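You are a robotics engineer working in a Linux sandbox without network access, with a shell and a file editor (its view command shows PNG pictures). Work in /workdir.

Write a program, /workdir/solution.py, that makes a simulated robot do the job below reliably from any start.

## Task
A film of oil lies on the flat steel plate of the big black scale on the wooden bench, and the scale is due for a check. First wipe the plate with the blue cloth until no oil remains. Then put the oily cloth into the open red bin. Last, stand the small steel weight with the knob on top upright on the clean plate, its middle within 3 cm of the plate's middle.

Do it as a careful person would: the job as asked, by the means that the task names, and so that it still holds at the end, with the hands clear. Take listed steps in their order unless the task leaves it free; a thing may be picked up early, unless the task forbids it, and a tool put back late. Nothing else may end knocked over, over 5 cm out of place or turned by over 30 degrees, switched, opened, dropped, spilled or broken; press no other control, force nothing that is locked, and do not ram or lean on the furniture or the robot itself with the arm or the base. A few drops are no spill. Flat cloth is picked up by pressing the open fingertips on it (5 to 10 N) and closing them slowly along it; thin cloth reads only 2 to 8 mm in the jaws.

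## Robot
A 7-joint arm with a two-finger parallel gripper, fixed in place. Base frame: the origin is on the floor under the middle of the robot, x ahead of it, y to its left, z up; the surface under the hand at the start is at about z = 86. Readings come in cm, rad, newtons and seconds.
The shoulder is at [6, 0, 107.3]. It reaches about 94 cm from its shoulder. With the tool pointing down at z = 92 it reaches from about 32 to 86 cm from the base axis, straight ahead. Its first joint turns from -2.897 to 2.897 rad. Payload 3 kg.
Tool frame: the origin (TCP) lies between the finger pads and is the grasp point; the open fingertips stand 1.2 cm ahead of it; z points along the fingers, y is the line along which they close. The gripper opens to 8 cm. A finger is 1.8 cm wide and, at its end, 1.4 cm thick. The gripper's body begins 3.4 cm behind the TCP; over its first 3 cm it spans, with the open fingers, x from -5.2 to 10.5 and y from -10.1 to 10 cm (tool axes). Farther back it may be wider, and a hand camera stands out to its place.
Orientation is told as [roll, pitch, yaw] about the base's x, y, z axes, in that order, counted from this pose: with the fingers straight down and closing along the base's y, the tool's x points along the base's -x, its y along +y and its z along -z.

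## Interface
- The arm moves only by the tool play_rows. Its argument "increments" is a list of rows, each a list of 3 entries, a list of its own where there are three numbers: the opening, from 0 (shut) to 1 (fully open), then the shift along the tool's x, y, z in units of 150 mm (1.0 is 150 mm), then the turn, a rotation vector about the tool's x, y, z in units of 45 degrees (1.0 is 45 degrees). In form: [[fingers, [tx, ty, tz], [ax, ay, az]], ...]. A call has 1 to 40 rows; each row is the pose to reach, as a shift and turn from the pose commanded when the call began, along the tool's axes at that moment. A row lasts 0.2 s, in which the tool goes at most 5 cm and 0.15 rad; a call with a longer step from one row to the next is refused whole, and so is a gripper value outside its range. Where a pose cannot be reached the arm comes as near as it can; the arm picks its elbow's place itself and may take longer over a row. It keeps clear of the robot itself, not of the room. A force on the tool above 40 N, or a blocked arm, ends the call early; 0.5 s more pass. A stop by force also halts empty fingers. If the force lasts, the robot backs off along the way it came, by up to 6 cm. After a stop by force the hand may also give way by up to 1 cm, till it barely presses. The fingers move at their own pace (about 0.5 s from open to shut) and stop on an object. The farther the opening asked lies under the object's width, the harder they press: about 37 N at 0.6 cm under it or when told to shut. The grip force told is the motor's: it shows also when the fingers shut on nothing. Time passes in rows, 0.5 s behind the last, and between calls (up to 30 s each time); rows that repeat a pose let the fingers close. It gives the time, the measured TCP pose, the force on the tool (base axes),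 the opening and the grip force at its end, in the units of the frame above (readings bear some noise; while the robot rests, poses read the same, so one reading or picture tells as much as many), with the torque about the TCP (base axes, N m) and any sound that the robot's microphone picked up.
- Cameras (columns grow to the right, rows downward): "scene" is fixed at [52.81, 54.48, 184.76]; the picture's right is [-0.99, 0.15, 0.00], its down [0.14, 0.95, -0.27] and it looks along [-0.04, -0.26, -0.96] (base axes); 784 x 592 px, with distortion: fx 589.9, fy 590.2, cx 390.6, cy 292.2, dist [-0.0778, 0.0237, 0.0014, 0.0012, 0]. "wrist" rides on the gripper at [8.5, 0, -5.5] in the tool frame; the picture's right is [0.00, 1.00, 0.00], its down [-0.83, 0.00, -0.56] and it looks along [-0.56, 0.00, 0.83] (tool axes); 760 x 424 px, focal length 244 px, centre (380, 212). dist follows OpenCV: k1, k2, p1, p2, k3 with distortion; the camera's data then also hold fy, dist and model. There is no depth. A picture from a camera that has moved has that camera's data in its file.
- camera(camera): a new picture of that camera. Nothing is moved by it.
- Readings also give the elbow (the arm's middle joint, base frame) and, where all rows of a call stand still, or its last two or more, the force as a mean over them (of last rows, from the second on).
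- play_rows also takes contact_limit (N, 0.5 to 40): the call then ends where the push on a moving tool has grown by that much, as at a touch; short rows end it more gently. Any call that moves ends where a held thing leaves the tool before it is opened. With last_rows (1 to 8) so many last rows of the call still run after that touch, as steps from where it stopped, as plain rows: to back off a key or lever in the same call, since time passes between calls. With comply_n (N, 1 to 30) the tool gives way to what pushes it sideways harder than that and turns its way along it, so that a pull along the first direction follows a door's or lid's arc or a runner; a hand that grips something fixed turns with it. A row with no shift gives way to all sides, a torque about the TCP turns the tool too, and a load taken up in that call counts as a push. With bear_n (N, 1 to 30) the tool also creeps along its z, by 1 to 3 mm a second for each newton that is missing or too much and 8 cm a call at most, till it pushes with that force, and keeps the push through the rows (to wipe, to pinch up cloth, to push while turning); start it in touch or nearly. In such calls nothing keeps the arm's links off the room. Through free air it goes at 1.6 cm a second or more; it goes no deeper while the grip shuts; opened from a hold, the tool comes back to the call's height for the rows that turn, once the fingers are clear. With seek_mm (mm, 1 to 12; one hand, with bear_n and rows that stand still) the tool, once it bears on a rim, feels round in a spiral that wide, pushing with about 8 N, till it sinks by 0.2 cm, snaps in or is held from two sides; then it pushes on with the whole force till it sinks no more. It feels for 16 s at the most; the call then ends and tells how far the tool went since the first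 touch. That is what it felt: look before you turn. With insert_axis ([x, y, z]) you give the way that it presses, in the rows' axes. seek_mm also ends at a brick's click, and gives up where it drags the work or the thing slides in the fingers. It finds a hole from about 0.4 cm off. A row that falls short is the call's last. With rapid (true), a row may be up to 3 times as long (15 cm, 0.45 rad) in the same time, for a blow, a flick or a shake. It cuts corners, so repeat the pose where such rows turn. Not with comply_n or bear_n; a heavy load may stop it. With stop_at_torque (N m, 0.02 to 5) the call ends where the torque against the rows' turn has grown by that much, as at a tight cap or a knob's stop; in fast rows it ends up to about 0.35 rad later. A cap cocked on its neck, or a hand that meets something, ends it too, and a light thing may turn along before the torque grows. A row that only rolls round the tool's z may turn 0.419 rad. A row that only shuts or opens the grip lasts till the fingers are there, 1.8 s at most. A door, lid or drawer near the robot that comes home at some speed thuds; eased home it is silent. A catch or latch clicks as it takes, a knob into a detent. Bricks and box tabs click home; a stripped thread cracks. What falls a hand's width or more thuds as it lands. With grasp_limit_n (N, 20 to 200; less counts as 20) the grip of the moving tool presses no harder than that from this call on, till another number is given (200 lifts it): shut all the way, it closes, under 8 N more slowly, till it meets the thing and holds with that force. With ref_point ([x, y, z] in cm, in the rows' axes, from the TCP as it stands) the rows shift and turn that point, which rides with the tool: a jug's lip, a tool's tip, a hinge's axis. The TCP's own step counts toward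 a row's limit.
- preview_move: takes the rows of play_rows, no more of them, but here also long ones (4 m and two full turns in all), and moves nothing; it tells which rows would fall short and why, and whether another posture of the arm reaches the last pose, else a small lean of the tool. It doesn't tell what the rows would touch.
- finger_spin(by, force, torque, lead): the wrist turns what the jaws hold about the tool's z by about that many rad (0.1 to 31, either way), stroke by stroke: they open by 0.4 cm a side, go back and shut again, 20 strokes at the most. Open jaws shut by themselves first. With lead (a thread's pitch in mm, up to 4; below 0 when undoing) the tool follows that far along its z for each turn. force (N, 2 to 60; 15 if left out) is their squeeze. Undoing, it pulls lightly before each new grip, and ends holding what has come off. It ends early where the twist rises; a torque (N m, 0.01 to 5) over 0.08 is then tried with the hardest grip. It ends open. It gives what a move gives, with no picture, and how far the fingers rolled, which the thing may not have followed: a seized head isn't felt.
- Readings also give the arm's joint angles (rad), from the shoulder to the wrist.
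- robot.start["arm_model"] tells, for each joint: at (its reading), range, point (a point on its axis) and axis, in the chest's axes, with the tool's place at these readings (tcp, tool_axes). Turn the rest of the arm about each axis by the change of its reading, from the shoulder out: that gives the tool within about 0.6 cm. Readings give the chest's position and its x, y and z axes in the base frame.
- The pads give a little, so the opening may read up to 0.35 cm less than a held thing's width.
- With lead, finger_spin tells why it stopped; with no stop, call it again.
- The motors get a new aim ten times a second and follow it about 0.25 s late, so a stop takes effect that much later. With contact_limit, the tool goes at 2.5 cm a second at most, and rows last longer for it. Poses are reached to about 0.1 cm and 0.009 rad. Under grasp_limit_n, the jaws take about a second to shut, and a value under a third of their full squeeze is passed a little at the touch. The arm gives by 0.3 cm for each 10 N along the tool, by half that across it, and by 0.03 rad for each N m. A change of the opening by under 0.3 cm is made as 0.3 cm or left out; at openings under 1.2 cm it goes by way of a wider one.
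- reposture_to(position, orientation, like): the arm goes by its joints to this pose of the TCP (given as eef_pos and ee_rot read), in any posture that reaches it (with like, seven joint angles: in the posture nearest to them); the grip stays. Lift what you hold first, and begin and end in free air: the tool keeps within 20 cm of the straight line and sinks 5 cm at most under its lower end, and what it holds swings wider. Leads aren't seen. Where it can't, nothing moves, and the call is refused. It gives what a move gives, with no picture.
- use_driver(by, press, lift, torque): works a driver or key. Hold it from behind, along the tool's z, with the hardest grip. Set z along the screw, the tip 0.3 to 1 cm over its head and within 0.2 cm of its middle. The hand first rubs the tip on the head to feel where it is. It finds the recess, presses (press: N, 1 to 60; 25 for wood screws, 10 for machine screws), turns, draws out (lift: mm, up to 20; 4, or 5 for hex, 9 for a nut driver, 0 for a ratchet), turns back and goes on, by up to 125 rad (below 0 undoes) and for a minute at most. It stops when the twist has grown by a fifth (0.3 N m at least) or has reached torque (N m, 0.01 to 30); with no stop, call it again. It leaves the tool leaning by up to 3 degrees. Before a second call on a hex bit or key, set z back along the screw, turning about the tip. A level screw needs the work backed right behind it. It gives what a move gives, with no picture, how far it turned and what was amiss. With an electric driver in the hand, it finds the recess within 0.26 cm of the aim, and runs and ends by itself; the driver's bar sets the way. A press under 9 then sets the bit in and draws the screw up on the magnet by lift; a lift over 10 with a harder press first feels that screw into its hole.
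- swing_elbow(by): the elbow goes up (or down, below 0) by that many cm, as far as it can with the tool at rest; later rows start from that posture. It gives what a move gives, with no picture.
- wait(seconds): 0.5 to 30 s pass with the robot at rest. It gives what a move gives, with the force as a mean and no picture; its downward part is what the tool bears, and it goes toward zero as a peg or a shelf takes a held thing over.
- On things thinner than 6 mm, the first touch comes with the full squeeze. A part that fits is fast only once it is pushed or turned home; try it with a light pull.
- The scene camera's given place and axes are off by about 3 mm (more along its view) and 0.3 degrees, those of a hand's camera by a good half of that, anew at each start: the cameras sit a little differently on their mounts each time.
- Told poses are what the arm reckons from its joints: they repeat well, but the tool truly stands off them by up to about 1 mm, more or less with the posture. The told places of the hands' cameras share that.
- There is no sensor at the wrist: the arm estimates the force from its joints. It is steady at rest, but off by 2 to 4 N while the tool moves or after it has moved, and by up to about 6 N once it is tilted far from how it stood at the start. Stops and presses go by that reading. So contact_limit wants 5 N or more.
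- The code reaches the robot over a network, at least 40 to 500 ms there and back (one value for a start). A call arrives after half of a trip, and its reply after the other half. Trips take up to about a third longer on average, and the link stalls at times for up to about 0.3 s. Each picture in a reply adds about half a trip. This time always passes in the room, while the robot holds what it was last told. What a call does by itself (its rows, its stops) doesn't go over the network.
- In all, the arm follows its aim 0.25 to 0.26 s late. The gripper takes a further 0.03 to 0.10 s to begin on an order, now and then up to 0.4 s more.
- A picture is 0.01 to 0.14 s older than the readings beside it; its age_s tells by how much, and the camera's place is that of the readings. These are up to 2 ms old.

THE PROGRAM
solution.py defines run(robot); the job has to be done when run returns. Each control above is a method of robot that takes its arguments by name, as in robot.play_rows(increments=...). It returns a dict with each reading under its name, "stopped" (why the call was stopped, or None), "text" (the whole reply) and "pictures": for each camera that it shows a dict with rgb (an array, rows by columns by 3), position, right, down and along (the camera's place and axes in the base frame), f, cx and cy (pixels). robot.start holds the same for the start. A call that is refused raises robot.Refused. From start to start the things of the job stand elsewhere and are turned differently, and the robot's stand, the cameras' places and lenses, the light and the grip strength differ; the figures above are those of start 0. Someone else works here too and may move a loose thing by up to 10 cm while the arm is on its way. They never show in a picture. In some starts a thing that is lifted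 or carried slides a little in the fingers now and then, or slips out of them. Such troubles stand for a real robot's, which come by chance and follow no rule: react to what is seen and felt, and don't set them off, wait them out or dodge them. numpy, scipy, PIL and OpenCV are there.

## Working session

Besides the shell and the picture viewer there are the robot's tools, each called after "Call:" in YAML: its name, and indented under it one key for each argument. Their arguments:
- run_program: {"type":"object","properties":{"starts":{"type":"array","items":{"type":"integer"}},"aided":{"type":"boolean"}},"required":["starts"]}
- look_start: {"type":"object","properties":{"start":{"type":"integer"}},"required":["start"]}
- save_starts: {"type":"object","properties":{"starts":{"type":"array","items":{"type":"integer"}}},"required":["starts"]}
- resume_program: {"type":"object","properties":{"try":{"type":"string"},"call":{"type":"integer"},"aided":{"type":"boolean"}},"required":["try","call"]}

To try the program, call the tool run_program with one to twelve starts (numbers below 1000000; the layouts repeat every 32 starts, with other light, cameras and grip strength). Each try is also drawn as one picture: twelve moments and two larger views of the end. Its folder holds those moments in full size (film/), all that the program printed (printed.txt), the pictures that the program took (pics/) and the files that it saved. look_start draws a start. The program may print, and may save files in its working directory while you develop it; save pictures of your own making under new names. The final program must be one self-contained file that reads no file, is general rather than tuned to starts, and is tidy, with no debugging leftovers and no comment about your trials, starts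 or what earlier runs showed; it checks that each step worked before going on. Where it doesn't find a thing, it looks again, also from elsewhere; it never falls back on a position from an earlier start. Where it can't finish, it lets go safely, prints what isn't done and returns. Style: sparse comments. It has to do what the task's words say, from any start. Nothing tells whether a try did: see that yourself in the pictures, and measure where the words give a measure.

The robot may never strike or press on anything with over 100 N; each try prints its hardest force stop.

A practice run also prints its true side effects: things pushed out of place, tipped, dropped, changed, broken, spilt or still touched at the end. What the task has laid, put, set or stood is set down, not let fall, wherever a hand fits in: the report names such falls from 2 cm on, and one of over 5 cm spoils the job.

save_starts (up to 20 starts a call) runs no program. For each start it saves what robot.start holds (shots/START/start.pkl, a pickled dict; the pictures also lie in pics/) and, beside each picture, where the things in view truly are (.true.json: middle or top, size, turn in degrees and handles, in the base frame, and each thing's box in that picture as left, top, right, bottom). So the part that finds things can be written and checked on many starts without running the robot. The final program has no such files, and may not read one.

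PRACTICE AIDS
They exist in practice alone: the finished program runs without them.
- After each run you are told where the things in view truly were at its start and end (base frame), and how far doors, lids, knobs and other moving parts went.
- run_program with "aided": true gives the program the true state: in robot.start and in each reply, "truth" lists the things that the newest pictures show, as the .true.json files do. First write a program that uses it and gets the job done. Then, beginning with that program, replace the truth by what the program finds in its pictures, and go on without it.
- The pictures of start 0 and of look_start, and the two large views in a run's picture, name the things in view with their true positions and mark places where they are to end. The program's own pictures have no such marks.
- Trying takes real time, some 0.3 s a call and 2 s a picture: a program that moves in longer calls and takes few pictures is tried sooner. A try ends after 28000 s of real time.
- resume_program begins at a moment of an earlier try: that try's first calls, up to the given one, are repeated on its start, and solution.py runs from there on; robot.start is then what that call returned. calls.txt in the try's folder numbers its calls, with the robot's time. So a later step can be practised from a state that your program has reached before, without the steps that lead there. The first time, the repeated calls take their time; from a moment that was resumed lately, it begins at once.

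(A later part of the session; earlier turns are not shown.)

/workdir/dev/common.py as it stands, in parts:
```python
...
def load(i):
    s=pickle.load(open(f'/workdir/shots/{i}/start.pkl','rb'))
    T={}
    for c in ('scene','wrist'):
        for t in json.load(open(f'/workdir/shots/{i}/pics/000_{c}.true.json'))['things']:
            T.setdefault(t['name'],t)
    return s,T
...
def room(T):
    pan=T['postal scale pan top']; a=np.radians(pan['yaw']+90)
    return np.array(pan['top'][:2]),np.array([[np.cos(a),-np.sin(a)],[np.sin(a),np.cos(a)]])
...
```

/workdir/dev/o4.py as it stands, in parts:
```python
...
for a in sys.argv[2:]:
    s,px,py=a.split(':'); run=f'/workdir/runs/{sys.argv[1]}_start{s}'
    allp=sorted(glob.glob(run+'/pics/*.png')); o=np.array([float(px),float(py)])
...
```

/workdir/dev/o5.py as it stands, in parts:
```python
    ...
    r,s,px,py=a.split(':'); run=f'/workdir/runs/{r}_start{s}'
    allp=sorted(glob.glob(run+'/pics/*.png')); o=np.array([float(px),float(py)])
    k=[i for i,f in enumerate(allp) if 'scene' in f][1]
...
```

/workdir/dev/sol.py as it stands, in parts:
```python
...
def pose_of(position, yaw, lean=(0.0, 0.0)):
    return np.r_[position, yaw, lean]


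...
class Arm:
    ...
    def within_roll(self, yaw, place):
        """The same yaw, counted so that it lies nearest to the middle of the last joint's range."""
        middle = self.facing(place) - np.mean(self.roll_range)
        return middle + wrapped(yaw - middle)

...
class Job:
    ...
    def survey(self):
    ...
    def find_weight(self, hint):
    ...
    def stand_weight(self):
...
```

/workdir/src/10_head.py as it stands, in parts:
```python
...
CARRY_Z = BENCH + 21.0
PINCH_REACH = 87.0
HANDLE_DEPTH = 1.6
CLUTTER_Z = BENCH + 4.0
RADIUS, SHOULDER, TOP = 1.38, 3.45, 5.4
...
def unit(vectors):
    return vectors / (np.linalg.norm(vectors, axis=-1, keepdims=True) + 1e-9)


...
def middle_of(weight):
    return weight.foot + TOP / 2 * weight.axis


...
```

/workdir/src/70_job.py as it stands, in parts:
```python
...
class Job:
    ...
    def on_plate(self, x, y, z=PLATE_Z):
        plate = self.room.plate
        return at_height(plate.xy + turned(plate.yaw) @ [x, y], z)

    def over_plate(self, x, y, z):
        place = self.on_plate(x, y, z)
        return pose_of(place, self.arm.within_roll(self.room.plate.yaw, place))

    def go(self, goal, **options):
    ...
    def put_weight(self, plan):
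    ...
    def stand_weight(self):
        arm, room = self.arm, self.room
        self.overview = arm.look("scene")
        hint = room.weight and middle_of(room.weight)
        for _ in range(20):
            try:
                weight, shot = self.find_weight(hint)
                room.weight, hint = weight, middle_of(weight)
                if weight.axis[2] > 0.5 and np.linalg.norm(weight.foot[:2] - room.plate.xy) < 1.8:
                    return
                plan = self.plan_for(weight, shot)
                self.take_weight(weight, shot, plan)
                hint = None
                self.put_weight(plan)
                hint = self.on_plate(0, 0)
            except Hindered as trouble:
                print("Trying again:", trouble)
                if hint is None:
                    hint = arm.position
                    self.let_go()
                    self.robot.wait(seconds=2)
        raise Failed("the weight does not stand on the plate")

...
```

```bash
cd /workdir/dev; cat > o8.py <<'E'
from common import *
import sys,os
ims=[]
for s in sys.argv[2:]:
    run=f'/workdir/runs/{sys.argv[1]}_start{s}'
    allp=sorted(glob.glob(run+'/pics/*.png'))
    sc=[f for f in allp if 'scene' in f]
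    # scene picture right after the bin step: first scene picture after the wipe
    num=[int(f.split('/')[-1][:3]) for f in allp]
    k=int(np.argmax(np.diff(num)))+1
    j=next(i for i in range(k,len(allp)) if 'scene' in allp[i])
    im=cv2.imread(allp[j-1])
    f=cv2.GaussianBlur(im.astype(np.float32),(0,0),1); red=(f[...,2]>1.9*f[...,1]+10)&(f[...,2]>1.9*f[...,0]+10)
    n,l,st,c=cv2.connectedComponentsWithStats(cv2.morphologyEx(red.astype(np.uint8),cv2.MORPH_CLOSE,np.ones((25,25))))
    b=1+st[1:,4].argmax(); cx,cy=st[b,0]+st[b,2]//2,st[b,1]+st[b,3]//2
    crop=cv2.getRectSubPix(im,(240,240),(float(cx),float(cy))); crop=cv2.resize(crop,(400,400),interpolation=cv2.INTER_CUBIC)
    cv2.putText(crop,s,(5,22),0,.7,(0,255,255),2); ims.append(crop)
while len(ims)%4: ims.append(np.zeros_like(ims[0]))
cv2.imwrite('/workdir/out/b.png',np.vstack([np.hstack(ims[i:i+4]) for i in range(0,len(ims),4)]))
E
python o8.py 031 352 355 358 361 364 367 368 371 375 377 378 382; cat src/99_dbg.py 2>/dev/null || cat ../src/99_dbg.py; cat build.sh final.sh; ls ../runs/031_start361/film
```

```text
DBG=[]
import pickle
LOG=[]; VERB=[True]
def trace(arm,options):
    s=arm.state; LOG.append(dict(kind='move',t=s['time_s'],q=s['joint angles'],p=s['eef_pos'],rot=s['ee_rot'],gap=s['finger_gap'],F=s['force'],grip=s['gripper_force'],opt=options,stop=s['stopped']))
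    with open('trace.txt','a') as f: print(len(LOG),s['time_s'],np.round(arm.pose,2).tolist(),'F',s['force'],'gap',s['finger_gap'],s['gripper_force'],'q',s['joint angles'],options or '',s['stopped'] or '',file=f)
def note(*a):
    with open('trace.txt','a') as f: print('#',*a,file=f)
TRUTH={}
def _look(self,camera='wrist'):
    r=self.robot.camera(camera=camera); tr=r.get('truth') or []
    tr=tr['things'] if isinstance(tr,dict) else tr
    if tr and not any(t['name']=='check weight' for t in tr): TRUTH.pop('check weight',None)
    TRUTH.update({t['name']:t for t in tr})
    hand=(self.position,self.rotation,self.gap) if camera=='wrist' else None
    LOG.append(dict(kind='pic',pic=r['pictures'][camera],hand=hand,solids=self.solids(camera),truth=dict(TRUTH)))
    note('pic',camera,sum(e['kind']=='pic' for e in LOG)-1)
    return Shot(r['pictures'][camera],self.solids(camera))
Arm.look=_look
_play,_swing=Arm.play,Arm.swing_to
def _p(self,rows,**o):
    r=_play(self,rows,**o); trace(self,o); return r
def _s(self,pose):
    _swing(self,pose); trace(self,'swing')
Arm.play,Arm.swing_to=_p,_s
def _wrap(cls,name,fmt):
    f=getattr(cls,name)
    def g(*a,**k):
        r=f(*a,**k); note(name,fmt(r)); return r
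    setattr(cls,name,g)
_r=lambda v:np.round(v,2).tolist()
def _gwrap(name,fmt):
    f=globals()[name]
    def g(*a,**k):
        r=f(*a,**k); note(name,fmt(r)); return r
    globals()[name]=g
_w=lambda w:(_r(middle_of(w)),_r(w.axis),round(w.score,2))
_tw=lambda:[TRUTH.get('check weight',{}).get(k) for k in('centre','tilt')]
if __name__!='sol':
    _gwrap('find_weights',lambda r:([_w(w) for w in r],_tw()))
    _gwrap('track_weight',lambda r:(_w(r),_tw()))
_wrap(Job,'plan_for',lambda p:(_r(p.cost),_r(p.grip),_r(p.put),p.width))
if __name__!='sol':
    _gwrap('find_plate',lambda r:r and (_r(r.xy),_r(r.yaw)))
    _gwrap('find_bin',lambda r:r and (_r(r.xy),_r(r.yaw)))
    _gwrap('find_wall',lambda r:r and (_r(r.xy),_r(r.normal)))
    _gwrap('find_cloth',lambda r:r and (_r(r.xy),len(r.places)*.16))
    _gwrap('cloth_at_bin',_r)
    _gwrap('find_oil',lambda r:r if r is None else (len(r)/64,_r(r.mean(0)) if len(r) else ''))
_run=run
def run(robot):
    try: _run(robot)
    finally: pickle.dump(LOG,open('log.pkl','wb'))
#!/bin/bash
cd /workdir; cat src/[0-9]*.py > dev/sol.py
#!/bin/bash
cd /workdir; cat src/[1-7]*.py > solution.py; python -m py_compile solution.py && rm -rf __pycache__
00_0s.png
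01_14s.png
02_32s.png
03_45s.png
04_62s.png
05_76s.png
06_100s.png
07_115s.png
08_129s.png
09_148s.png
10_176s.png
11_187s.png
```

View /workdir/out/b.png

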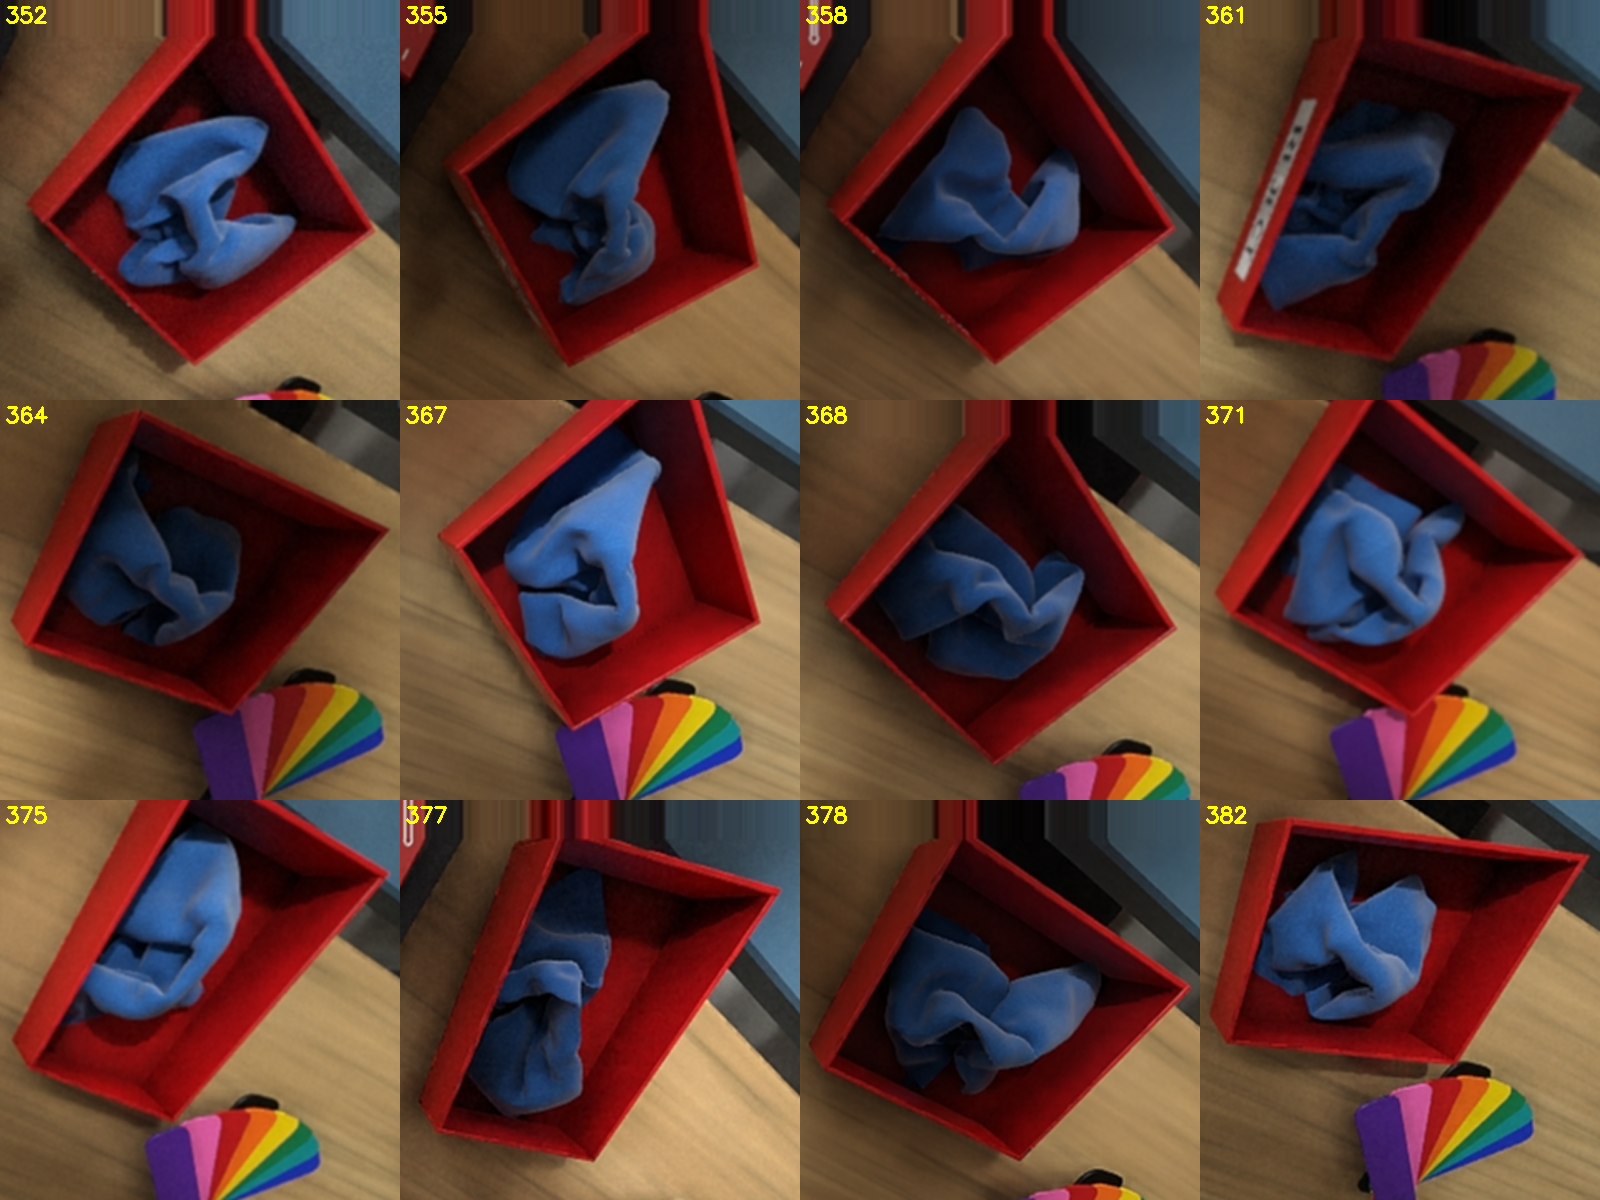

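```bash
cd /workdir; cp solution.py dev/final_v2.py; cat > solution.py <<'E'
def run(robot):
    print(robot.start["text"])
    print(robot.start["arm_model"]["range"])
    print(robot.wait(seconds=0.5)["text"])
E
```

```text
(no output)
```

Call:
resume_program:
  try: "031_start361"
  call: 36

```text
start 361: the program ran to its end; ended at 96 s after 1 calls; force stops 0; side effects: bench cloth is still touched; picture: runs/032_start361/film.png
truly, at the start (base frame, cm): microfiber cloth middle [48.2, 45.8, 86.1], its own corners [[38.4, 56.1, 86.2], [37.9, 36.6, 86.1], [57.1, 35.9, 86.1], [58.1, 55.5, 86.1]], 100% lying open; reject bin middle [28.7, 45.8, 88.7], turned 12.0 degrees; check weight middle [74.1, 26.3, 88.7], turned 3.0 degrees; postal scale pan top top [41.6, 16.0, 91.2], turned -90.0 degrees; magnifier lamp head middle [9.0, 55.4, 120.7], turned to 0.1 degrees (shut -45.0, open 45.0); postal scale power switch middle [26.1, 25.4, 89.2], turned to -9.0 degrees (shut -9.0, open 9.0); color fan deck purple leaf middle [40.2, 62.3, 89.1], turned to 42.0 degrees (shut -80.0, open 80.0); color fan deck pink leaf middle [39.3, 63.2, 88.8], turned to 30.0 degrees (shut -80.0, open 80.0); postal scale pan middle [41.6, 16.0, 90.9], slid to 0.0 (shut -0.1, open 0.9); color fan deck red leaf middle [38.6, 64.2, 88.4], turned to 18.0 degrees (shut -80.0, open 80.0); postal scale middle [38.1, 15.5, 87.7], turned -90.0 degrees; color fan deck orange leaf middle [38.2, 65.4, 88.1], turned to 6.0 degrees (shut -80.0, open 80.0); color fan deck yellow leaf middle [37.9, 66.6, 87.7], turned to -6.0 degrees (shut -80.0, open 80.0); color fan deck middle [38.0, 66.0, 87.8], turned -80.0 degrees; color fan deck green leaf middle [38.0, 67.9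, 87.3], turned to -18.0 degrees (shut -80.0, open 80.0); color fan deck teal leaf middle [38.3, 69.1, 87.0], turned to -30.0 degrees (shut -80.0, open 80.0)
truly, at the end (base frame, cm): microfiber cloth middle [35.1, 8.6, 92.2], its own corners [[35.5, 11.7, 91.3], [32.6, 6.5, 91.6], [35.4, 4.6, 89.7], [43.8, 13.1, 91.3]], 32% lying open; reject bin middle [28.7, 45.8, 88.7], turned 12.0 degrees; check weight middle [74.1, 26.3, 88.7], turned 3.0 degrees; postal scale pan top top [41.6, 16.0, 91.2], turned -90.0 degrees; postal scale tare button middle [26.3, 6.8, 89.1], slid to -0.0 (shut 0.0, open 0.2); postal scale middle [38.1, 15.5, 87.7], turned -90.0 degrees; postal scale pan middle [41.6, 16.0, 90.9], slid to 0.02 (shut -0.1, open 0.9); postal scale power switch middle [26.1, 25.4, 89.2], turned to -9.0 degrees (shut -9.0, open 9.0); sensor housing middle [50.0, -15.0, 87.2], turned -107.0 degrees; sensor housing middle [50.0, -22.0, 87.2], turned -101.0 degrees; insert press sliding jig middle [72.7, -3.0, 88.2], slid to 0.0 (shut 0.0, open 10.0); insert press power switch middle [75.6, 8.5, 90.8], turned to -9.0 degrees (shut -9.0, open 9.0)
truly, parts that move: magnifier lamp head turns from -45 (shut) to 45 (open) degrees: 0.1 at the start, 0.1 to 0.1 on the way, 0.1 at the end; postal scale power switch turns from -9 (shut) to 9 (open) degrees: -9 at the start, -9 to -9 on the way, -9 at the end; color fan deck purple leaf turns from -80 (shut) to 80 (open) degrees: 42 at the start, 42 to 42 on the way, 42 at the end; color fan deck pink leaf turns from -80 (shut) to 80 (open) degrees: 30 at the start, 30 to 30 on the way, 30 at the end; postal scale pan slides from -1 (shut) to 9 (open) mm: 0 at the start, 0 to 0.7 on the way, 0.2 at the end; color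 fan deck red leaf turns from -80 (shut) to 80 (open) degrees: 18 at the start, 18 to 18 on the way, 18 at the end; color fan deck orange leaf turns from -80 (shut) to 80 (open) degrees: 6 at the start, 6 to 6 on the way, 6 at the end; color fan deck yellow leaf turns from -80 (shut) to 80 (open) degrees: -6 at the start, -6 to -6 on the way, -6 at the end
time_s: 94.6
eef_pos: [34.05, 8.56, 92.76]
ee_rot: [0.004, -0.002, -0.002]
force: [1.6, 0.1, 2.7]
torque: [0.21, 0.12, 0.0]
finger_gap: 0.23
gripper_force: 44.3
joint angles: [-0.288, -0.688, 0.75, 2.998, 0.654, 0.796, -0.154]
elbow: [-7.1, 9.81, 135.61]
joints allow a turn about the tool's z of: [0.0, -4.712]
chest position: [-0.02, 0.0, 107.31]
chest axes: [[1.0, 0.0, 0.0001], [0.0, 1.0, 0.0], [-0.0001, 0.0, 1.0]]
stops so far: 1
stopped in row 1: the arm was blocked (arm near the robot's body); the commanded pose is now the measured one
[[-2.86234, 2.86234], [-1.72788, 1.72788], [-2.86234, 2.86234], [0.10472, 3.03687], [-2.86234, 2.86234], [-0.57596, 3.12414], [-3.64774, 2.07694]]
time_s: 95.6
eef_pos: [34.05, 8.56, 92.75]
ee_rot: [0.004, -0.002, -0.002]
force: [1.6, 0.2, 2.9]
mean force: [1.54, 0.12, 2.9]
torque: [0.2, 0.12, -0.01]
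finger_gap: 0.23
gripper_force: 44.3
joint angles: [-0.288, -0.688, 0.75, 2.998, 0.654, 0.796, -0.154]
elbow: [-7.1, 9.81, 135.61]
chest position: [-0.01, 0.0, 107.31]
chest axes: [[1.0, 0.0, 0.0], [0.0, 1.0, 0.0], [0.0, 0.0, 1.0]]
stops so far: 1
```

```bash
cd /workdir; python - <<'E'
import re
p='src/70_job.py'; s=open(p).read()
s=s.replace('''        place = self.on_plate(x, y, z)
        return pose_of(place, self.arm.within_roll(self.room.plate.yaw, place))
''','''        """Close to the robot the fingers lean toward it, so that the elbow need not fold all the way."""
        arm, place = self.arm, self.on_plate(x, y, z)
        inward = (arm.shoulder - place)[:2]
        lean = max(UPRIGHT_REACH - np.linalg.norm(inward), 0) / arm.wrist_back * unit(inward)
        return pose_of(place, arm.within_roll(self.room.plate.yaw, place), lean)
''')
s=s.replace('''        hint = room.weight and middle_of(room.weight)
''','''        hint, set_down = room.weight and middle_of(room.weight), False
''')
s=s.replace('''                if weight.axis[2] > 0.5 and np.linalg.norm(weight.foot[:2] - room.plate.xy) < 1.8:
''','''                if set_down and weight.axis[2] > 0.5 and np.linalg.norm(weight.foot[:2] - room.plate.xy) < 1.8:
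''')
s=s.replace('''                hint = None
                self.put_weight(plan)
                hint = self.on_plate(0, 0)
''','''                hint, set_down = None, False
                self.put_weight(plan)
                hint, set_down = self.on_plate(0, 0), True
''')
open(p,'w').write(s)
p='src/10_head.py'; s=open(p).read()
s=s.replace("PINCH_REACH = 87.0\n","PINCH_REACH = 87.0\nUPRIGHT_REACH = 32.0\n")
open(p,'w').write(s)
E
bash dev/final.sh; bash dev/build.sh; diff dev/final_v2.py solution.py; cat dev/w3.py | head -40; cat runs/031_start378/calls.txt | tail -45; cat runs/031_start378/printed.txt
cd dev; python - <<'E'
import pickle,numpy as np,sol
class R: pass
r=R(); r.start=pickle.load(open('/workdir/shots/1001/start.pkl','rb'))
a=sol.Arm(r); print(a.shoulder,a.wrist_back,a.wrist_aside,a.length)
E
```

```text
23a24
> UPRIGHT_REACH = 32.0
1006,1007c1007,1011
<         place = self.on_plate(x, y, z)
<         return pose_of(place, self.arm.within_roll(self.room.plate.yaw, place))
---
>         """Close to the robot the fingers lean toward it, so that the elbow need not fold all the way."""
>         arm, place = self.arm, self.on_plate(x, y, z)
>         inward = (arm.shoulder - place)[:2]
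>         lean = max(UPRIGHT_REACH - np.linalg.norm(inward), 0) / arm.wrist_back * unit(inward)
>         return pose_of(place, arm.within_roll(self.room.plate.yaw, place), lean)
1354c1358
<         hint = room.weight and middle_of(room.weight)
---
>         hint, set_down = room.weight and middle_of(room.weight), False
1359c1363
<                 if weight.axis[2] > 0.5 and np.linalg.norm(weight.foot[:2] - room.plate.xy) < 1.8:
---
>                 if set_down and weight.axis[2] > 0.5 and np.linalg.norm(weight.foot[:2] - room.plate.xy) < 1.8:
1363c1367
<                 hint = None
---
>                 hint, set_down = None, False
1365c1369
<                 hint = self.on_plate(0, 0)
---
>                 hint, set_down = self.on_plate(0, 0), True
from wd import *
want={'008_9.6','008_30.7','009_18.17','009_3.8'}
ims=[]
for n,pic,hand,T in logs('00[89]*'):
    if n not in want: continue
    sh=Shot(pic,hand); t=T['check weight']; w=np.array(t['centre']); r=mkroom(T)
    if t['tilt']>45: f=find_weights([sh],w,1.5,r)[0]; foot,ax=f.foot,f.axis
    else: ax=UP; foot=w-2.7*UP
    view=unit(sh.position-foot-2.5*ax); a=unit(np.cross(ax,view))
    H,S=np.meshgrid(np.arange(6.5,-1,-.0125),np.arange(-2.2,2.2,.0125),indexing='ij')
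    P=foot+H[...,None]*ax+S[...,None]*a; uv=sh.pixels(P)
    im=cv2.remap(pic['rgb'],uv,None,cv2.INTER_CUBIC)[...,::-1].copy(); im=np.clip(im*(200/np.percentile(im,98)),0,255).astype(np.uint8)
    for h in np.arange(0,6.1,.5): y=int((6.5-h)/.0125); cv2.line(im,(0,y),(25,y),(0,255,0)); cv2.putText(im,str(h),(26,y+4),0,.4,(0,255,0))
    for s in (-1.38,-1,-.5,0,.5,1,1.38): x=int((s+2.2)/.0125); cv2.line(im,(x,0),(x,60),(0,255,0))
    cv2.putText(im,f'{n} c={view@ax:.2f}',(60,590),0,.5,(0,255,255)); ims.append(im)
sheet(ims,4)
25 59.6 s play_rows
26 66.8 s play_rows
27 75.3 s play_rows
28 83.6 s play_rows
29 87.1 s play_rows
30 89.2 s play_rows
31 91.4 s play_rows
32 93.4 s play_rows
33 96.5 s play_rows
34 103.6 s play_rows
35 112.2 s play_rows
36 120.5 s play_rows
37 124.1 s play_rows
38 126.2 s play_rows
39 128.8 s play_rows
40 129.3 s camera
41 133.7 s play_rows
42 134.1 s camera
43 138.3 s play_rows
44 138.8 s camera
45 139.5 s preview_move
46 144.6 s play_rows
47 147.1 s play_rows
48 150.9 s play_rows
49 153.0 s play_rows
50 157.1 s play_rows
51 160.4 s play_rows
52 160.8 s camera
53 161.5 s camera
54 162.2 s preview_move
55 164.4 s play_rows
56 164.8 s camera
57 167.6 s preview_move
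58 170.3 s play_rows
59 170.7 s camera
60 172.6 s play_rows
61 175.3 s play_rows
62 177.1 s play_rows
63 179.8 s play_rows
64 182.6 s play_rows
65 184.7 s play_rows
66 187.6 s wait
67 188.0 s preview_move
68 190.7 s play_rows
69 191.1 s camera
Trying again: the weight slipped out
The plate is wiped, the cloth is in the bin and the weight stands on the plate.
[ 5.9900e+00 -1.0000e-02  1.0729e+02] 20.695601000000003 8.79744373225001 71.93252408895734
```

```bash
cd /workdir; cp dev/sol.py solution.py; cat >> solution.py <<'E'

def run(robot):
    robot.start["pictures"] = {c: robot.camera(camera=c)["pictures"][c] for c in ("scene", "wrist")}
    job = Job(robot)
    job.survey()
    job.room.weight = None
    job.room.weight = job.find_weight(job.on_plate(0, 0))[0]
    job.stand_weight()
    print("done")
E
```

```text
(no output)
```

Call:
resume_program:
  try: "031_start378"
  call: 66

```text
start 378: the program ran to its end; ended at 228 s after 25 calls; force stops 0; side effects: none; picture: runs/033_start378/film.png
truly, at the start (base frame, cm): microfiber cloth middle [66.5, -1.7, 86.1], its own corners [[66.8, 12.5, 86.2], [52.7, -0.9, 86.1], [65.8, -15.0, 86.1], [80.3, -1.8, 86.1]], 100% lying open; reject bin middle [49.9, 11.3, 88.7], turned -131.0 degrees; check weight middle [54.9, -8.0, 88.7], turned 106.0 degrees; postal scale pan top top [40.7, -18.1, 91.2], turned -135.0 degrees; insert press ram middle [50.9, -55.1, 113.6], slid to -0.0 (shut -0.2, open 7.2); postal scale pan middle [40.7, -18.1, 90.9], slid to 0.0 (shut -0.1, open 0.9); postal scale middle [37.9, -15.9, 87.7], turned -135.0 degrees; insert press lever middle [47.5, -59.9, 124.7], turned to -0.0 degrees (shut 0.0, open 75.0); sensor housing middle [24.8, -46.0, 87.2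], turned -152.0 degrees; postal scale tare button middle [23.4, -13.8, 89.1], slid to -0.0 (shut 0.0, open 0.2); insert press power switch middle [59.4, -47.4, 90.8], turned to -9.0 degrees (shut -9.0, open 9.0); insert press sliding jig middle [49.3, -53.5, 88.2], slid to 0.0 (shut 0.0, open 10.0); sensor housing middle [19.8, -50.9, 87.2], turned -146.0 degrees; postal scale power switch middle [36.4, -0.5, 89.2], turned to -9.0 degrees (shut -9.0, open 9.0); hardware cabinet springs drawer middle [75.1, -45.4, 108.8], slid to 0.0 (shut 0.0, open 12.5); washer middle [72.1, -42.4, 93.9], turned -135.0 degrees
truly, at the end (base frame, cm): microfiber cloth middle [50.0, 11.8, 88.2], its own corners [[42.9, 9.0, 86.5], [53.9, 7.4, 86.5], [52.9, 13.4, 86.5], [50.5, 18.9, 86.4]], 26% lying open; reject bin middle [49.9, 11.3, 88.7], turned -131.0 degrees; check weight middle [40.8, -18.0, 93.9], turned 85.0 degrees; postal scale pan top top [40.7, -18.1, 91.2], turned -135.0 degrees; postal scale pan middle [40.7, -18.1, 90.9], slid to 0.01 (shut -0.1, open 0.9); postal scale middle [37.9, -15.9, 87.7], turned -135.0 degrees; postal scale power switch middle [36.4, -0.5, 89.2], turned to -9.0 degrees (shut -9.0, open 9.0); postal scale tare button middle [23.4, -13.8, 89.1], slid to -0.0 (shut 0.0, open 0.2); insert press power switch middle [59.4, -47.4, 90.8], turned to -9.0 degrees (shut -9.0, open 9.0); insert press ram middle [50.9, -55.1, 113.6], slid to -0.0 (shut -0.2, open 7.2); sensor housing middle [24.8, -46.0, 87.2], turned -152.0 degrees; washer middle [72.1, -42.4, 93.9], turned -135.0 degrees; insert press sliding jig middle [49.3, -53.5, 88.2], slid to 0.0 (shut 0.0, open 10.0); star knob middle [79.9, -35.3, 101.8], turned -51.0 degrees; disc magnet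 middle [82.0, -33.9, 107.6], turned -135.0 degrees; hardware cabinet clips drawer middle [75.1, -45.4, 102.0], slid to 0.0 (shut 0.0, open 12.5)
truly, parts that move: insert press ram slides from -2 (shut) to 72 (open) mm: -0 at the start, -0 to -0 on the way, -0 at the end; postal scale pan slides from -1 (shut) to 9 (open) mm: 0 at the start, 0 to 0.6 on the way, 0.1 at the end; insert press lever turns from 0 (shut) to 75 (open) degrees: -0 at the start, -0 to -0 on the way, -0 at the end; postal scale tare button slides from 0 (shut) to 2 (open) mm: -0 at the start, -0 to -0 on the way, -0 at the end; insert press power switch turns from -9 (shut) to 9 (open) degrees: -9 at the start, -9 to -9 on the way, -9 at the end; insert press sliding jig slides from 0 (shut) to 100 (open) mm: 0 at the start, 0 to 0 on the way, 0 at the end; postal scale power switch turns from -9 (shut) to 9 (open) degrees: -9 at the start, -9 to -9 on the way, -9 at the end; hardware cabinet springs drawer slides from 0 (shut) to 125 (open) mm: 0 at the start, 0 to 0 on the way, 0 at the end
done
```

```bash
cd /workdir; cp dev/sol.py solution.py
```

```text
(no output)
```

Call:
run_program:
  starts: [361,393,396,410]

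```text
start 361: the program ran to its end; ended at 172 s after 70 calls; force stops 0; side effects: none; picture: runs/034_start361/film.png
truly, at the start (base frame, cm): microfiber cloth middle [48.2, 45.8, 86.1], its own corners [[38.4, 56.1, 86.2], [37.9, 36.6, 86.1], [57.1, 35.9, 86.1], [58.1, 55.5, 86.1]], 100% lying open; reject bin middle [28.7, 45.8, 88.7], turned 12.0 degrees; check weight middle [74.1, 26.3, 88.7], turned 3.0 degrees; postal scale pan top top [41.6, 16.0, 91.2], turned -90.0 degrees; magnifier lamp head middle [9.0, 55.4, 120.7], turned to 0.1 degrees (shut -45.0, open 45.0); postal scale power switch middle [26.1, 25.4, 89.2], turned to -9.0 degrees (shut -9.0, open 9.0); color fan deck purple leaf middle [40.2, 62.3, 89.1], turned to 42.0 degrees (shut -80.0, open 80.0); color fan deck pink leaf middle [39.3, 63.2, 88.8], turned to 30.0 degrees (shut -80.0, open 80.0); postal scale pan middle [41.6, 16.0, 90.9], slid to 0.0 (shut -0.1, open 0.9); color fan deck red leaf middle [38.6, 64.2, 88.4], turned to 18.0 degrees (shut -80.0, open 80.0); postal scale middle [38.1, 15.5, 87.7], turned -90.0 degrees; color fan deck orange leaf middle [38.2, 65.4, 88.1], turned to 6.0 degrees (shut -80.0, open 80.0); color fan deck yellow leaf middle [37.9, 66.6, 87.7], turned to -6.0 degrees (shut -80.0, open 80.0); color fan deck middle [38.0, 66.0, 87.8], turned -80.0 degrees; color fan deck green leaf middle [38.0, 67.9, 87.3], turned to -18.0 degrees (shut -80.0, open 80.0); color fan deck teal leaf middle [38.3, 69.1, 87.0], turned to -30.0 degrees (shut -80.0, open 80.0)
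truly, at the end (base frame, cm): microfiber cloth middle [28.4, 44.8, 88.3], its own corners [[29.1, 50.0, 86.4], [24.9, 44.7, 86.5], [30.0, 44.9, 86.5], [34.9, 44.3, 86.6]], 24% lying open; reject bin middle [28.7, 45.8, 88.7], turned 12.0 degrees; check weight middle [40.7, 16.2, 93.9], turned 138.0 degrees; postal scale pan top top [41.6, 16.0, 91.2], turned -90.0 degrees; postal scale pan middle [41.6, 16.0, 90.9], slid to 0.01 (shut -0.1, open 0.9); postal scale middle [38.1, 15.5, 87.7], turned -90.0 degrees; postal scale power switch middle [26.1, 25.4, 89.2], turned to -9.0 degrees (shut -9.0, open 9.0); postal scale tare button middle [26.3, 6.8, 89.1], slid to -0.0 (shut 0.0, open 0.2); insert press power switch middle [75.6, 8.5, 90.8], turned to -9.0 degrees (shut -9.0, open 9.0); insert press ram middle [75.0, -3.0, 113.6], slid to -0.0 (shut -0.2, open 7.2); sensor housing middle [50.0, -15.0, 87.2], turned -107.0 degrees; insert press sliding jig middle [72.7, -3.0, 88.2], slid to 0.0 (shut 0.0, open 10.0); hardware cabinet springs drawer middle [85.2, 21.0, 108.8], slid to 0.0 (shut 0.0, open 12.5); hardware cabinet clips drawer middle [85.2, 21.0, 102.0], slid to 0.0 (shut 0.0, open 12.5); nut middle [81.0, 31.5, 94.1], turned -90.0 degrees; washer middle [84.5, 21.0, 93.9], turned -90.0 degrees
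truly, parts that move: magnifier lamp head turns from -45 (shut) to 45 (open) degrees: 0.1 at the start, 0.1 to 0.1 on the way, 0.1 at the end; postal scale power switch turns from -9 (shut) to 9 (open) degrees: -9 at the start, -9 to -9 on the way, -9 at the end; color fan deck purple leaf turns from -80 (shut) to 80 (open) degrees: 42 at the start, 42 to 42 on the way, 42 at the end; color fan deck pink leaf turns from -80 (shut) to 80 (open) degrees: 30 at the start, 30 to 30 on the way, 30 at the end; postal scale pan slides from -1 (shut) to 9 (open) mm: 0 at the start, 0 to 0.6 on the way, 0.1 at the end; color fan deck red leaf turns from -80 (shut) to 80 (open) degrees: 18 at the start, 18 to 18 on the way, 18 at the end; color fan deck orange leaf turns from -80 (shut) to 80 (open) degrees: 6 at the start, 6 to 6 on the way, 6 at the end; color fan deck yellow leaf turns from -80 (shut) to 80 (open) degrees: -6 at the start, -6 to -6 on the way, -6 at the end
The plate is wiped, the cloth is in the bin and the weight stands on the plate.

start 393: the program ran to its end; ended at 192 s after 70 calls; force stops 0; side effects: none; picture: runs/034_start393/film.png
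truly, at the start (base frame, cm): microfiber cloth middle [48.2, 45.8, 86.1], its own corners [[38.4, 56.1, 86.2], [37.9, 36.6, 86.1], [57.1, 35.9, 86.1], [58.1, 55.5, 86.1]], 100% lying open; reject bin middle [28.7, 45.8, 88.7], turned 12.0 degrees; check weight middle [74.1, 26.3, 88.7], turned 3.0 degrees; postal scale pan top top [41.6, 16.0, 91.2], turned -90.0 degrees; postal scale power switch middle [26.1, 25.4, 89.2], turned to -9.0 degrees (shut -9.0, open 9.0); postal scale pan middle [41.6, 16.0, 90.9], slid to 0.0 (shut -0.1, open 0.9); postal scale middle [38.1, 15.5, 87.7], turned -90.0 degrees; postal scale tare button middle [26.3, 6.8, 89.1], slid to -0.0 (shut 0.0, open 0.2); magnifier lamp head middle [9.0, 55.4, 120.7], turned to 0.1 degrees (shut -45.0, open 45.0)
truly, at the end (base frame, cm): microfiber cloth middle [28.1, 45.2, 87.9], its own corners [[28.0, 45.9, 86.4], [21.1, 48.3, 86.4], [29.0, 47.6, 86.5], [33.1, 46.2, 86.4]], 22% lying open; reject bin middle [28.7, 45.8, 88.7], turned 12.0 degrees; check weight middle [41.8, 16.0, 93.9], turned 123.0 degrees; postal scale pan top top [41.6, 16.0, 91.2], turned -90.0 degrees; postal scale pan middle [41.6, 16.0, 90.9], slid to 0.01 (shut -0.1, open 0.9); postal scale middle [38.1, 15.5, 87.7], turned -90.0 degrees; postal scale power switch middle [26.1, 25.4, 89.2], turned to -9.0 degrees (shut -9.0, open 9.0); insert press power switch middle [75.6, 8.5, 90.8], turned to -9.0 degrees (shut -9.0, open 9.0); insert press ram middle [75.0, -3.0, 113.6], slid to -0.0 (shut -0.2, open 7.2); sensor housing middle [50.0, -15.0, 87.2], turned -107.0 degrees; insert press sliding jig middle [72.7, -3.0, 88.2], slid to 0.0 (shut 0.0, open 10.0); hardware cabinet springs drawer middle [85.2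, 21.0, 108.8], slid to 0.0 (shut 0.0, open 12.5); hardware cabinet clips drawer middle [85.2, 21.0, 102.0], slid to 0.0 (shut 0.0, open 12.5); nut middle [81.0, 31.5, 94.1], turned -90.0 degrees; washer middle [84.5, 21.0, 93.9], turned -90.0 degrees; hardware cabinet washers drawer middle [85.2, 21.0, 95.2], slid to 0.0 (shut 0.0, open 12.5)
truly, parts that move: postal scale power switch turns from -9 (shut) to 9 (open) degrees: -9 at the start, -9 to -9 on the way, -9 at the end; postal scale pan slides from -1 (shut) to 9 (open) mm: 0 at the start, 0 to 0.5 on the way, 0.1 at the end; postal scale tare button slides from 0 (shut) to 2 (open) mm: -0 at the start, -0 to -0 on the way, -0 at the end; magnifier lamp head turns from -45 (shut) to 45 (open) degrees: 0.1 at the start, 0.1 to 0.1 on the way, 0.1 at the end; insert press ram slides from -2 (shut) to 72 (open) mm: -0 at the start, -0 to -0 on the way, -0 at the end; insert press power switch turns from -9 (shut) to 9 (open) degrees: -9 at the start, -9 to -9 on the way, -9 at the end; insert press sliding jig slides from 0 (shut) to 100 (open) mm: 0 at the start, 0 to 0 on the way, 0 at the end; color fan deck purple leaf turns from -80 (shut) to 80 (open) degrees: 42 at the start, 42 to 42 on the way, 42 at the end
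The plate is wiped, the cloth is in the bin and the weight stands on the plate.

start 396: the program ran to its end; ended at 196 s after 73 calls; force stops 0; side effects: none; picture: runs/034_start396/film.png
truly, at the start (base frame, cm): microfiber cloth middle [48.2, 45.8, 86.1], its own corners [[38.4, 56.1, 86.2], [37.9, 36.6, 86.1], [57.1, 35.9, 86.1], [58.1, 55.5, 86.1]], 100% lying open; reject bin middle [29.4, 47.7, 88.7], turned 92.0 degrees; check weight middle [70.1, 40.0, 88.7], turned 141.0 degrees; postal scale pan top top [41.6, 16.0, 91.2], turned -90.0 degrees; magnifier lamp head middle [9.0, 55.4, 120.7], turned to 0.1 degrees (shut -45.0, open 45.0); color fan deck purple leaf middle [40.2, 62.3, 89.1], turned to 42.0 degrees (shut -80.0, open 80.0); color fan deck pink leaf middle [39.3, 63.2, 88.8], turned to 30.0 degrees (shut -80.0, open 80.0); postal scale power switch middle [26.1, 25.4, 89.2], turned to -9.0 degrees (shut -9.0, open 9.0); color fan deck red leaf middle [38.6, 64.2, 88.4], turned to 18.0 degrees (shut -80.0, open 80.0); color fan deck orange leaf middle [38.1, 65.4, 88.1], turned to 6.0 degrees (shut -80.0, open 80.0); color fan deck yellow leaf middle [37.9, 66.6, 87.7], turned to -6.0 degrees (shut -80.0, open 80.0); color fan deck middle [38.0, 66.0, 87.8], turned -80.0 degrees; color fan deck green leaf middle [38.0, 67.9, 87.3], turned to -18.0 degrees (shut -80.0, open 80.0); magnifier lamp arm middle [9.0, 78.9, 118.7], turned to 0.0 degrees (shut -50.0, open 50.0); color fan deck teal leaf middle [38.3, 69.1, 87.0], turned to -30.0 degrees (shut -80.0, open 80.0); postal scale pan middle [41.6, 16.0, 90.9], slid to 0.0 (shut -0.1, open 0.9)
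truly, at the end (base frame, cm): microfiber cloth middle [29.7, 47.1, 88.2], its own corners [[29.9, 46.0, 86.4], [27.7, 43.3, 86.4], [27.0, 49.1, 86.7], [30.6, 53.2, 86.4]], 22% lying open; reject bin middle [29.4, 47.7, 88.7], turned 92.0 degrees; check weight middle [41.3, 16.4, 93.9], turned -99.0 degrees; postal scale pan top top [41.6, 16.0, 91.2], turned -90.0 degrees; postal scale pan middle [41.6, 16.0, 90.9], slid to 0.01 (shut -0.1, open 0.9); postal scale middle [38.1, 15.6, 87.7], turned -90.0 degrees; postal scale power switch middle [26.1, 25.4, 89.2], turned to -9.0 degrees (shut -9.0, open 9.0); insert press power switch middle [75.6, 8.5, 90.8], turned to -9.0 degrees (shut -9.0, open 9.0); insert press ram middle [75.0, -3.0, 113.6], slid to -0.0 (shut -0.2, open 7.2); sensor housing middle [50.0, -15.0, 87.2], turned -107.0 degrees; insert press sliding jig middle [72.7, -3.0, 88.2], slid to 0.0 (shut 0.0, open 10.0); hardware cabinet springs drawer middle [85.2, 21.0, 108.8], slid to 0.0 (shut 0.0, open 12.5); hardware cabinet clips drawer middle [85.2, 21.0, 102.0], slid to 0.0 (shut 0.0, open 12.5); nut middle [81.0, 31.5, 94.1], turned -90.0 degrees; washer middle [84.5, 21.0, 93.9], turned -90.0 degrees; hardware cabinet washers drawer middle [85.2, 21.0, 95.2], slid to 0.0 (shut 0.0, open 12.5)
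truly, parts that move: magnifier lamp head turns from -45 (shut) to 45 (open) degrees: 0.1 at the start, 0.1 to 0.1 on the way, 0.1 at the end; color fan deck purple leaf turns from -80 (shut) to 80 (open) degrees: 42 at the start, 42 to 42 on the way, 42 at the end; color fan deck pink leaf turns from -80 (shut) to 80 (open) degrees: 30 at the start, 30 to 30 on the way, 30 at the end; postal scale power switch turns from -9 (shut) to 9 (open) degrees: -9 at the start, -9 to -9 on the way, -9 at the end; color fan deck red leaf turns from -80 (shut) to 80 (open) degrees: 18 at the start, 18 to 18 on the way, 18 at the end; color fan deck orange leaf turns from -80 (shut) to 80 (open) degrees: 6 at the start, 6 to 6 on the way, 6 at the end; color fan deck yellow leaf turns from -80 (shut) to 80 (open) degrees: -6 at the start, -6 to -6 on the way, -6 at the end; color fan deck green leaf turns from -80 (shut) to 80 (open) degrees: -18 at the start, -18 to -18 on the way, -18 at the end
The plate is wiped, the cloth is in the bin and the weight stands on the plate.

start 410: the program ran to its end; ended at 169 s after 70 calls; force stops 0; side effects: none; picture: runs/034_start410/film.png
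truly, at the start (base frame, cm): microfiber cloth middle [66.5, -1.7, 86.1], its own corners [[66.8, 12.5, 86.2], [52.7, -0.9, 86.1], [65.8, -15.0, 86.1], [80.3, -1.8, 86.1]], 100% lying open; reject bin middle [49.9, 11.3, 88.7], turned -131.0 degrees; check weight middle [54.9, -8.0, 88.7], turned 106.0 degrees; postal scale pan top top [40.7, -18.1, 91.2], turned -135.0 degrees; postal scale pan middle [40.7, -18.1, 90.9], slid to 0.0 (shut -0.1, open 0.9); postal scale middle [37.9, -15.9, 87.7], turned -135.0 degrees; postal scale tare button middle [23.4, -13.8, 89.1], slid to -0.0 (shut 0.0, open 0.2); postal scale power switch middle [36.4, -0.5, 89.2], turned to -9.0 degrees (shut -9.0, open 9.0); insert press ram middle [50.9, -55.1, 113.6], slid to -0.0 (shut -0.2, open 7.2); sensor housing middle [24.8, -46.0, 87.2], turned -152.0 degrees; insert press power switch middle [59.4, -47.4, 90.8], turned to -9.0 degrees (shut -9.0, open 9.0)
truly, at the end (base frame, cm): microfiber cloth middle [50.0, 11.5, 88.1], its own corners [[46.0, 11.0, 86.4], [47.0, 7.6, 86.5], [51.9, 9.7, 86.4], [56.5, 13.8, 86.7]], 25% lying open; reject bin middle [49.9, 11.3, 88.7], turned -131.0 degrees; check weight middle [40.6, -17.9, 93.9], turned 63.0 degrees; postal scale pan top top [40.7, -18.1, 91.2], turned -135.0 degrees; postal scale pan middle [40.7, -18.1, 90.9], slid to 0.01 (shut -0.1, open 0.9); postal scale middle [37.9, -15.9, 87.7], turned -135.0 degrees; postal scale power switch middle [36.4, -0.5, 89.2], turned to -9.0 degrees (shut -9.0, open 9.0); postal scale tare button middle [23.4, -13.8, 89.1], slid to -0.0 (shut 0.0, open 0.2); insert press power switch middle [59.4, -47.4, 90.8], turned to -9.0 degrees (shut -9.0, open 9.0); insert press ram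 middle [50.9, -55.1, 113.6], slid to -0.0 (shut -0.2, open 7.2); sensor housing middle [24.8, -46.0, 87.2], turned -152.0 degrees; washer middle [72.1, -42.4, 93.9], turned -135.0 degrees; insert press sliding jig middle [49.3, -53.5, 88.2], slid to 0.0 (shut 0.0, open 10.0); disc magnet middle [78.5, -37.5, 107.6], turned -135.0 degrees; disc magnet middle [80.3, -35.7, 107.6], turned -135.0 degrees; star knob middle [79.9, -35.3, 101.8], turned -51.0 degrees
truly, parts that move: postal scale pan slides from -1 (shut) to 9 (open) mm: 0 at the start, 0 to 0.5 on the way, 0.1 at the end; postal scale tare button slides from 0 (shut) to 2 (open) mm: -0 at the start, -0 to -0 on the way, -0 at the end; postal scale power switch turns from -9 (shut) to 9 (open) degrees: -9 at the start, -9 to -9 on the way, -9 at the end; insert press ram slides from -2 (shut) to 72 (open) mm: -0 at the start, -0 to -0 on the way, -0 at the end; insert press power switch turns from -9 (shut) to 9 (open) degrees: -9 at the start, -9 to -9 on the way, -9 at the end; color fan deck purple leaf turns from -80 (shut) to 80 (open) degrees: 42 at the start, 42 to 42 on the way, 42 at the end; color fan deck pink leaf turns from -80 (shut) to 80 (open) degrees: 30 at the start, 30 to 30 on the way, 30 at the end; color fan deck red leaf turns from -80 (shut) to 80 (open) degrees: 18 at the start, 18 to 18 on the way, 18 at the end
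The plate is wiped, the cloth is in the bin and the weight stands on the plate.
```

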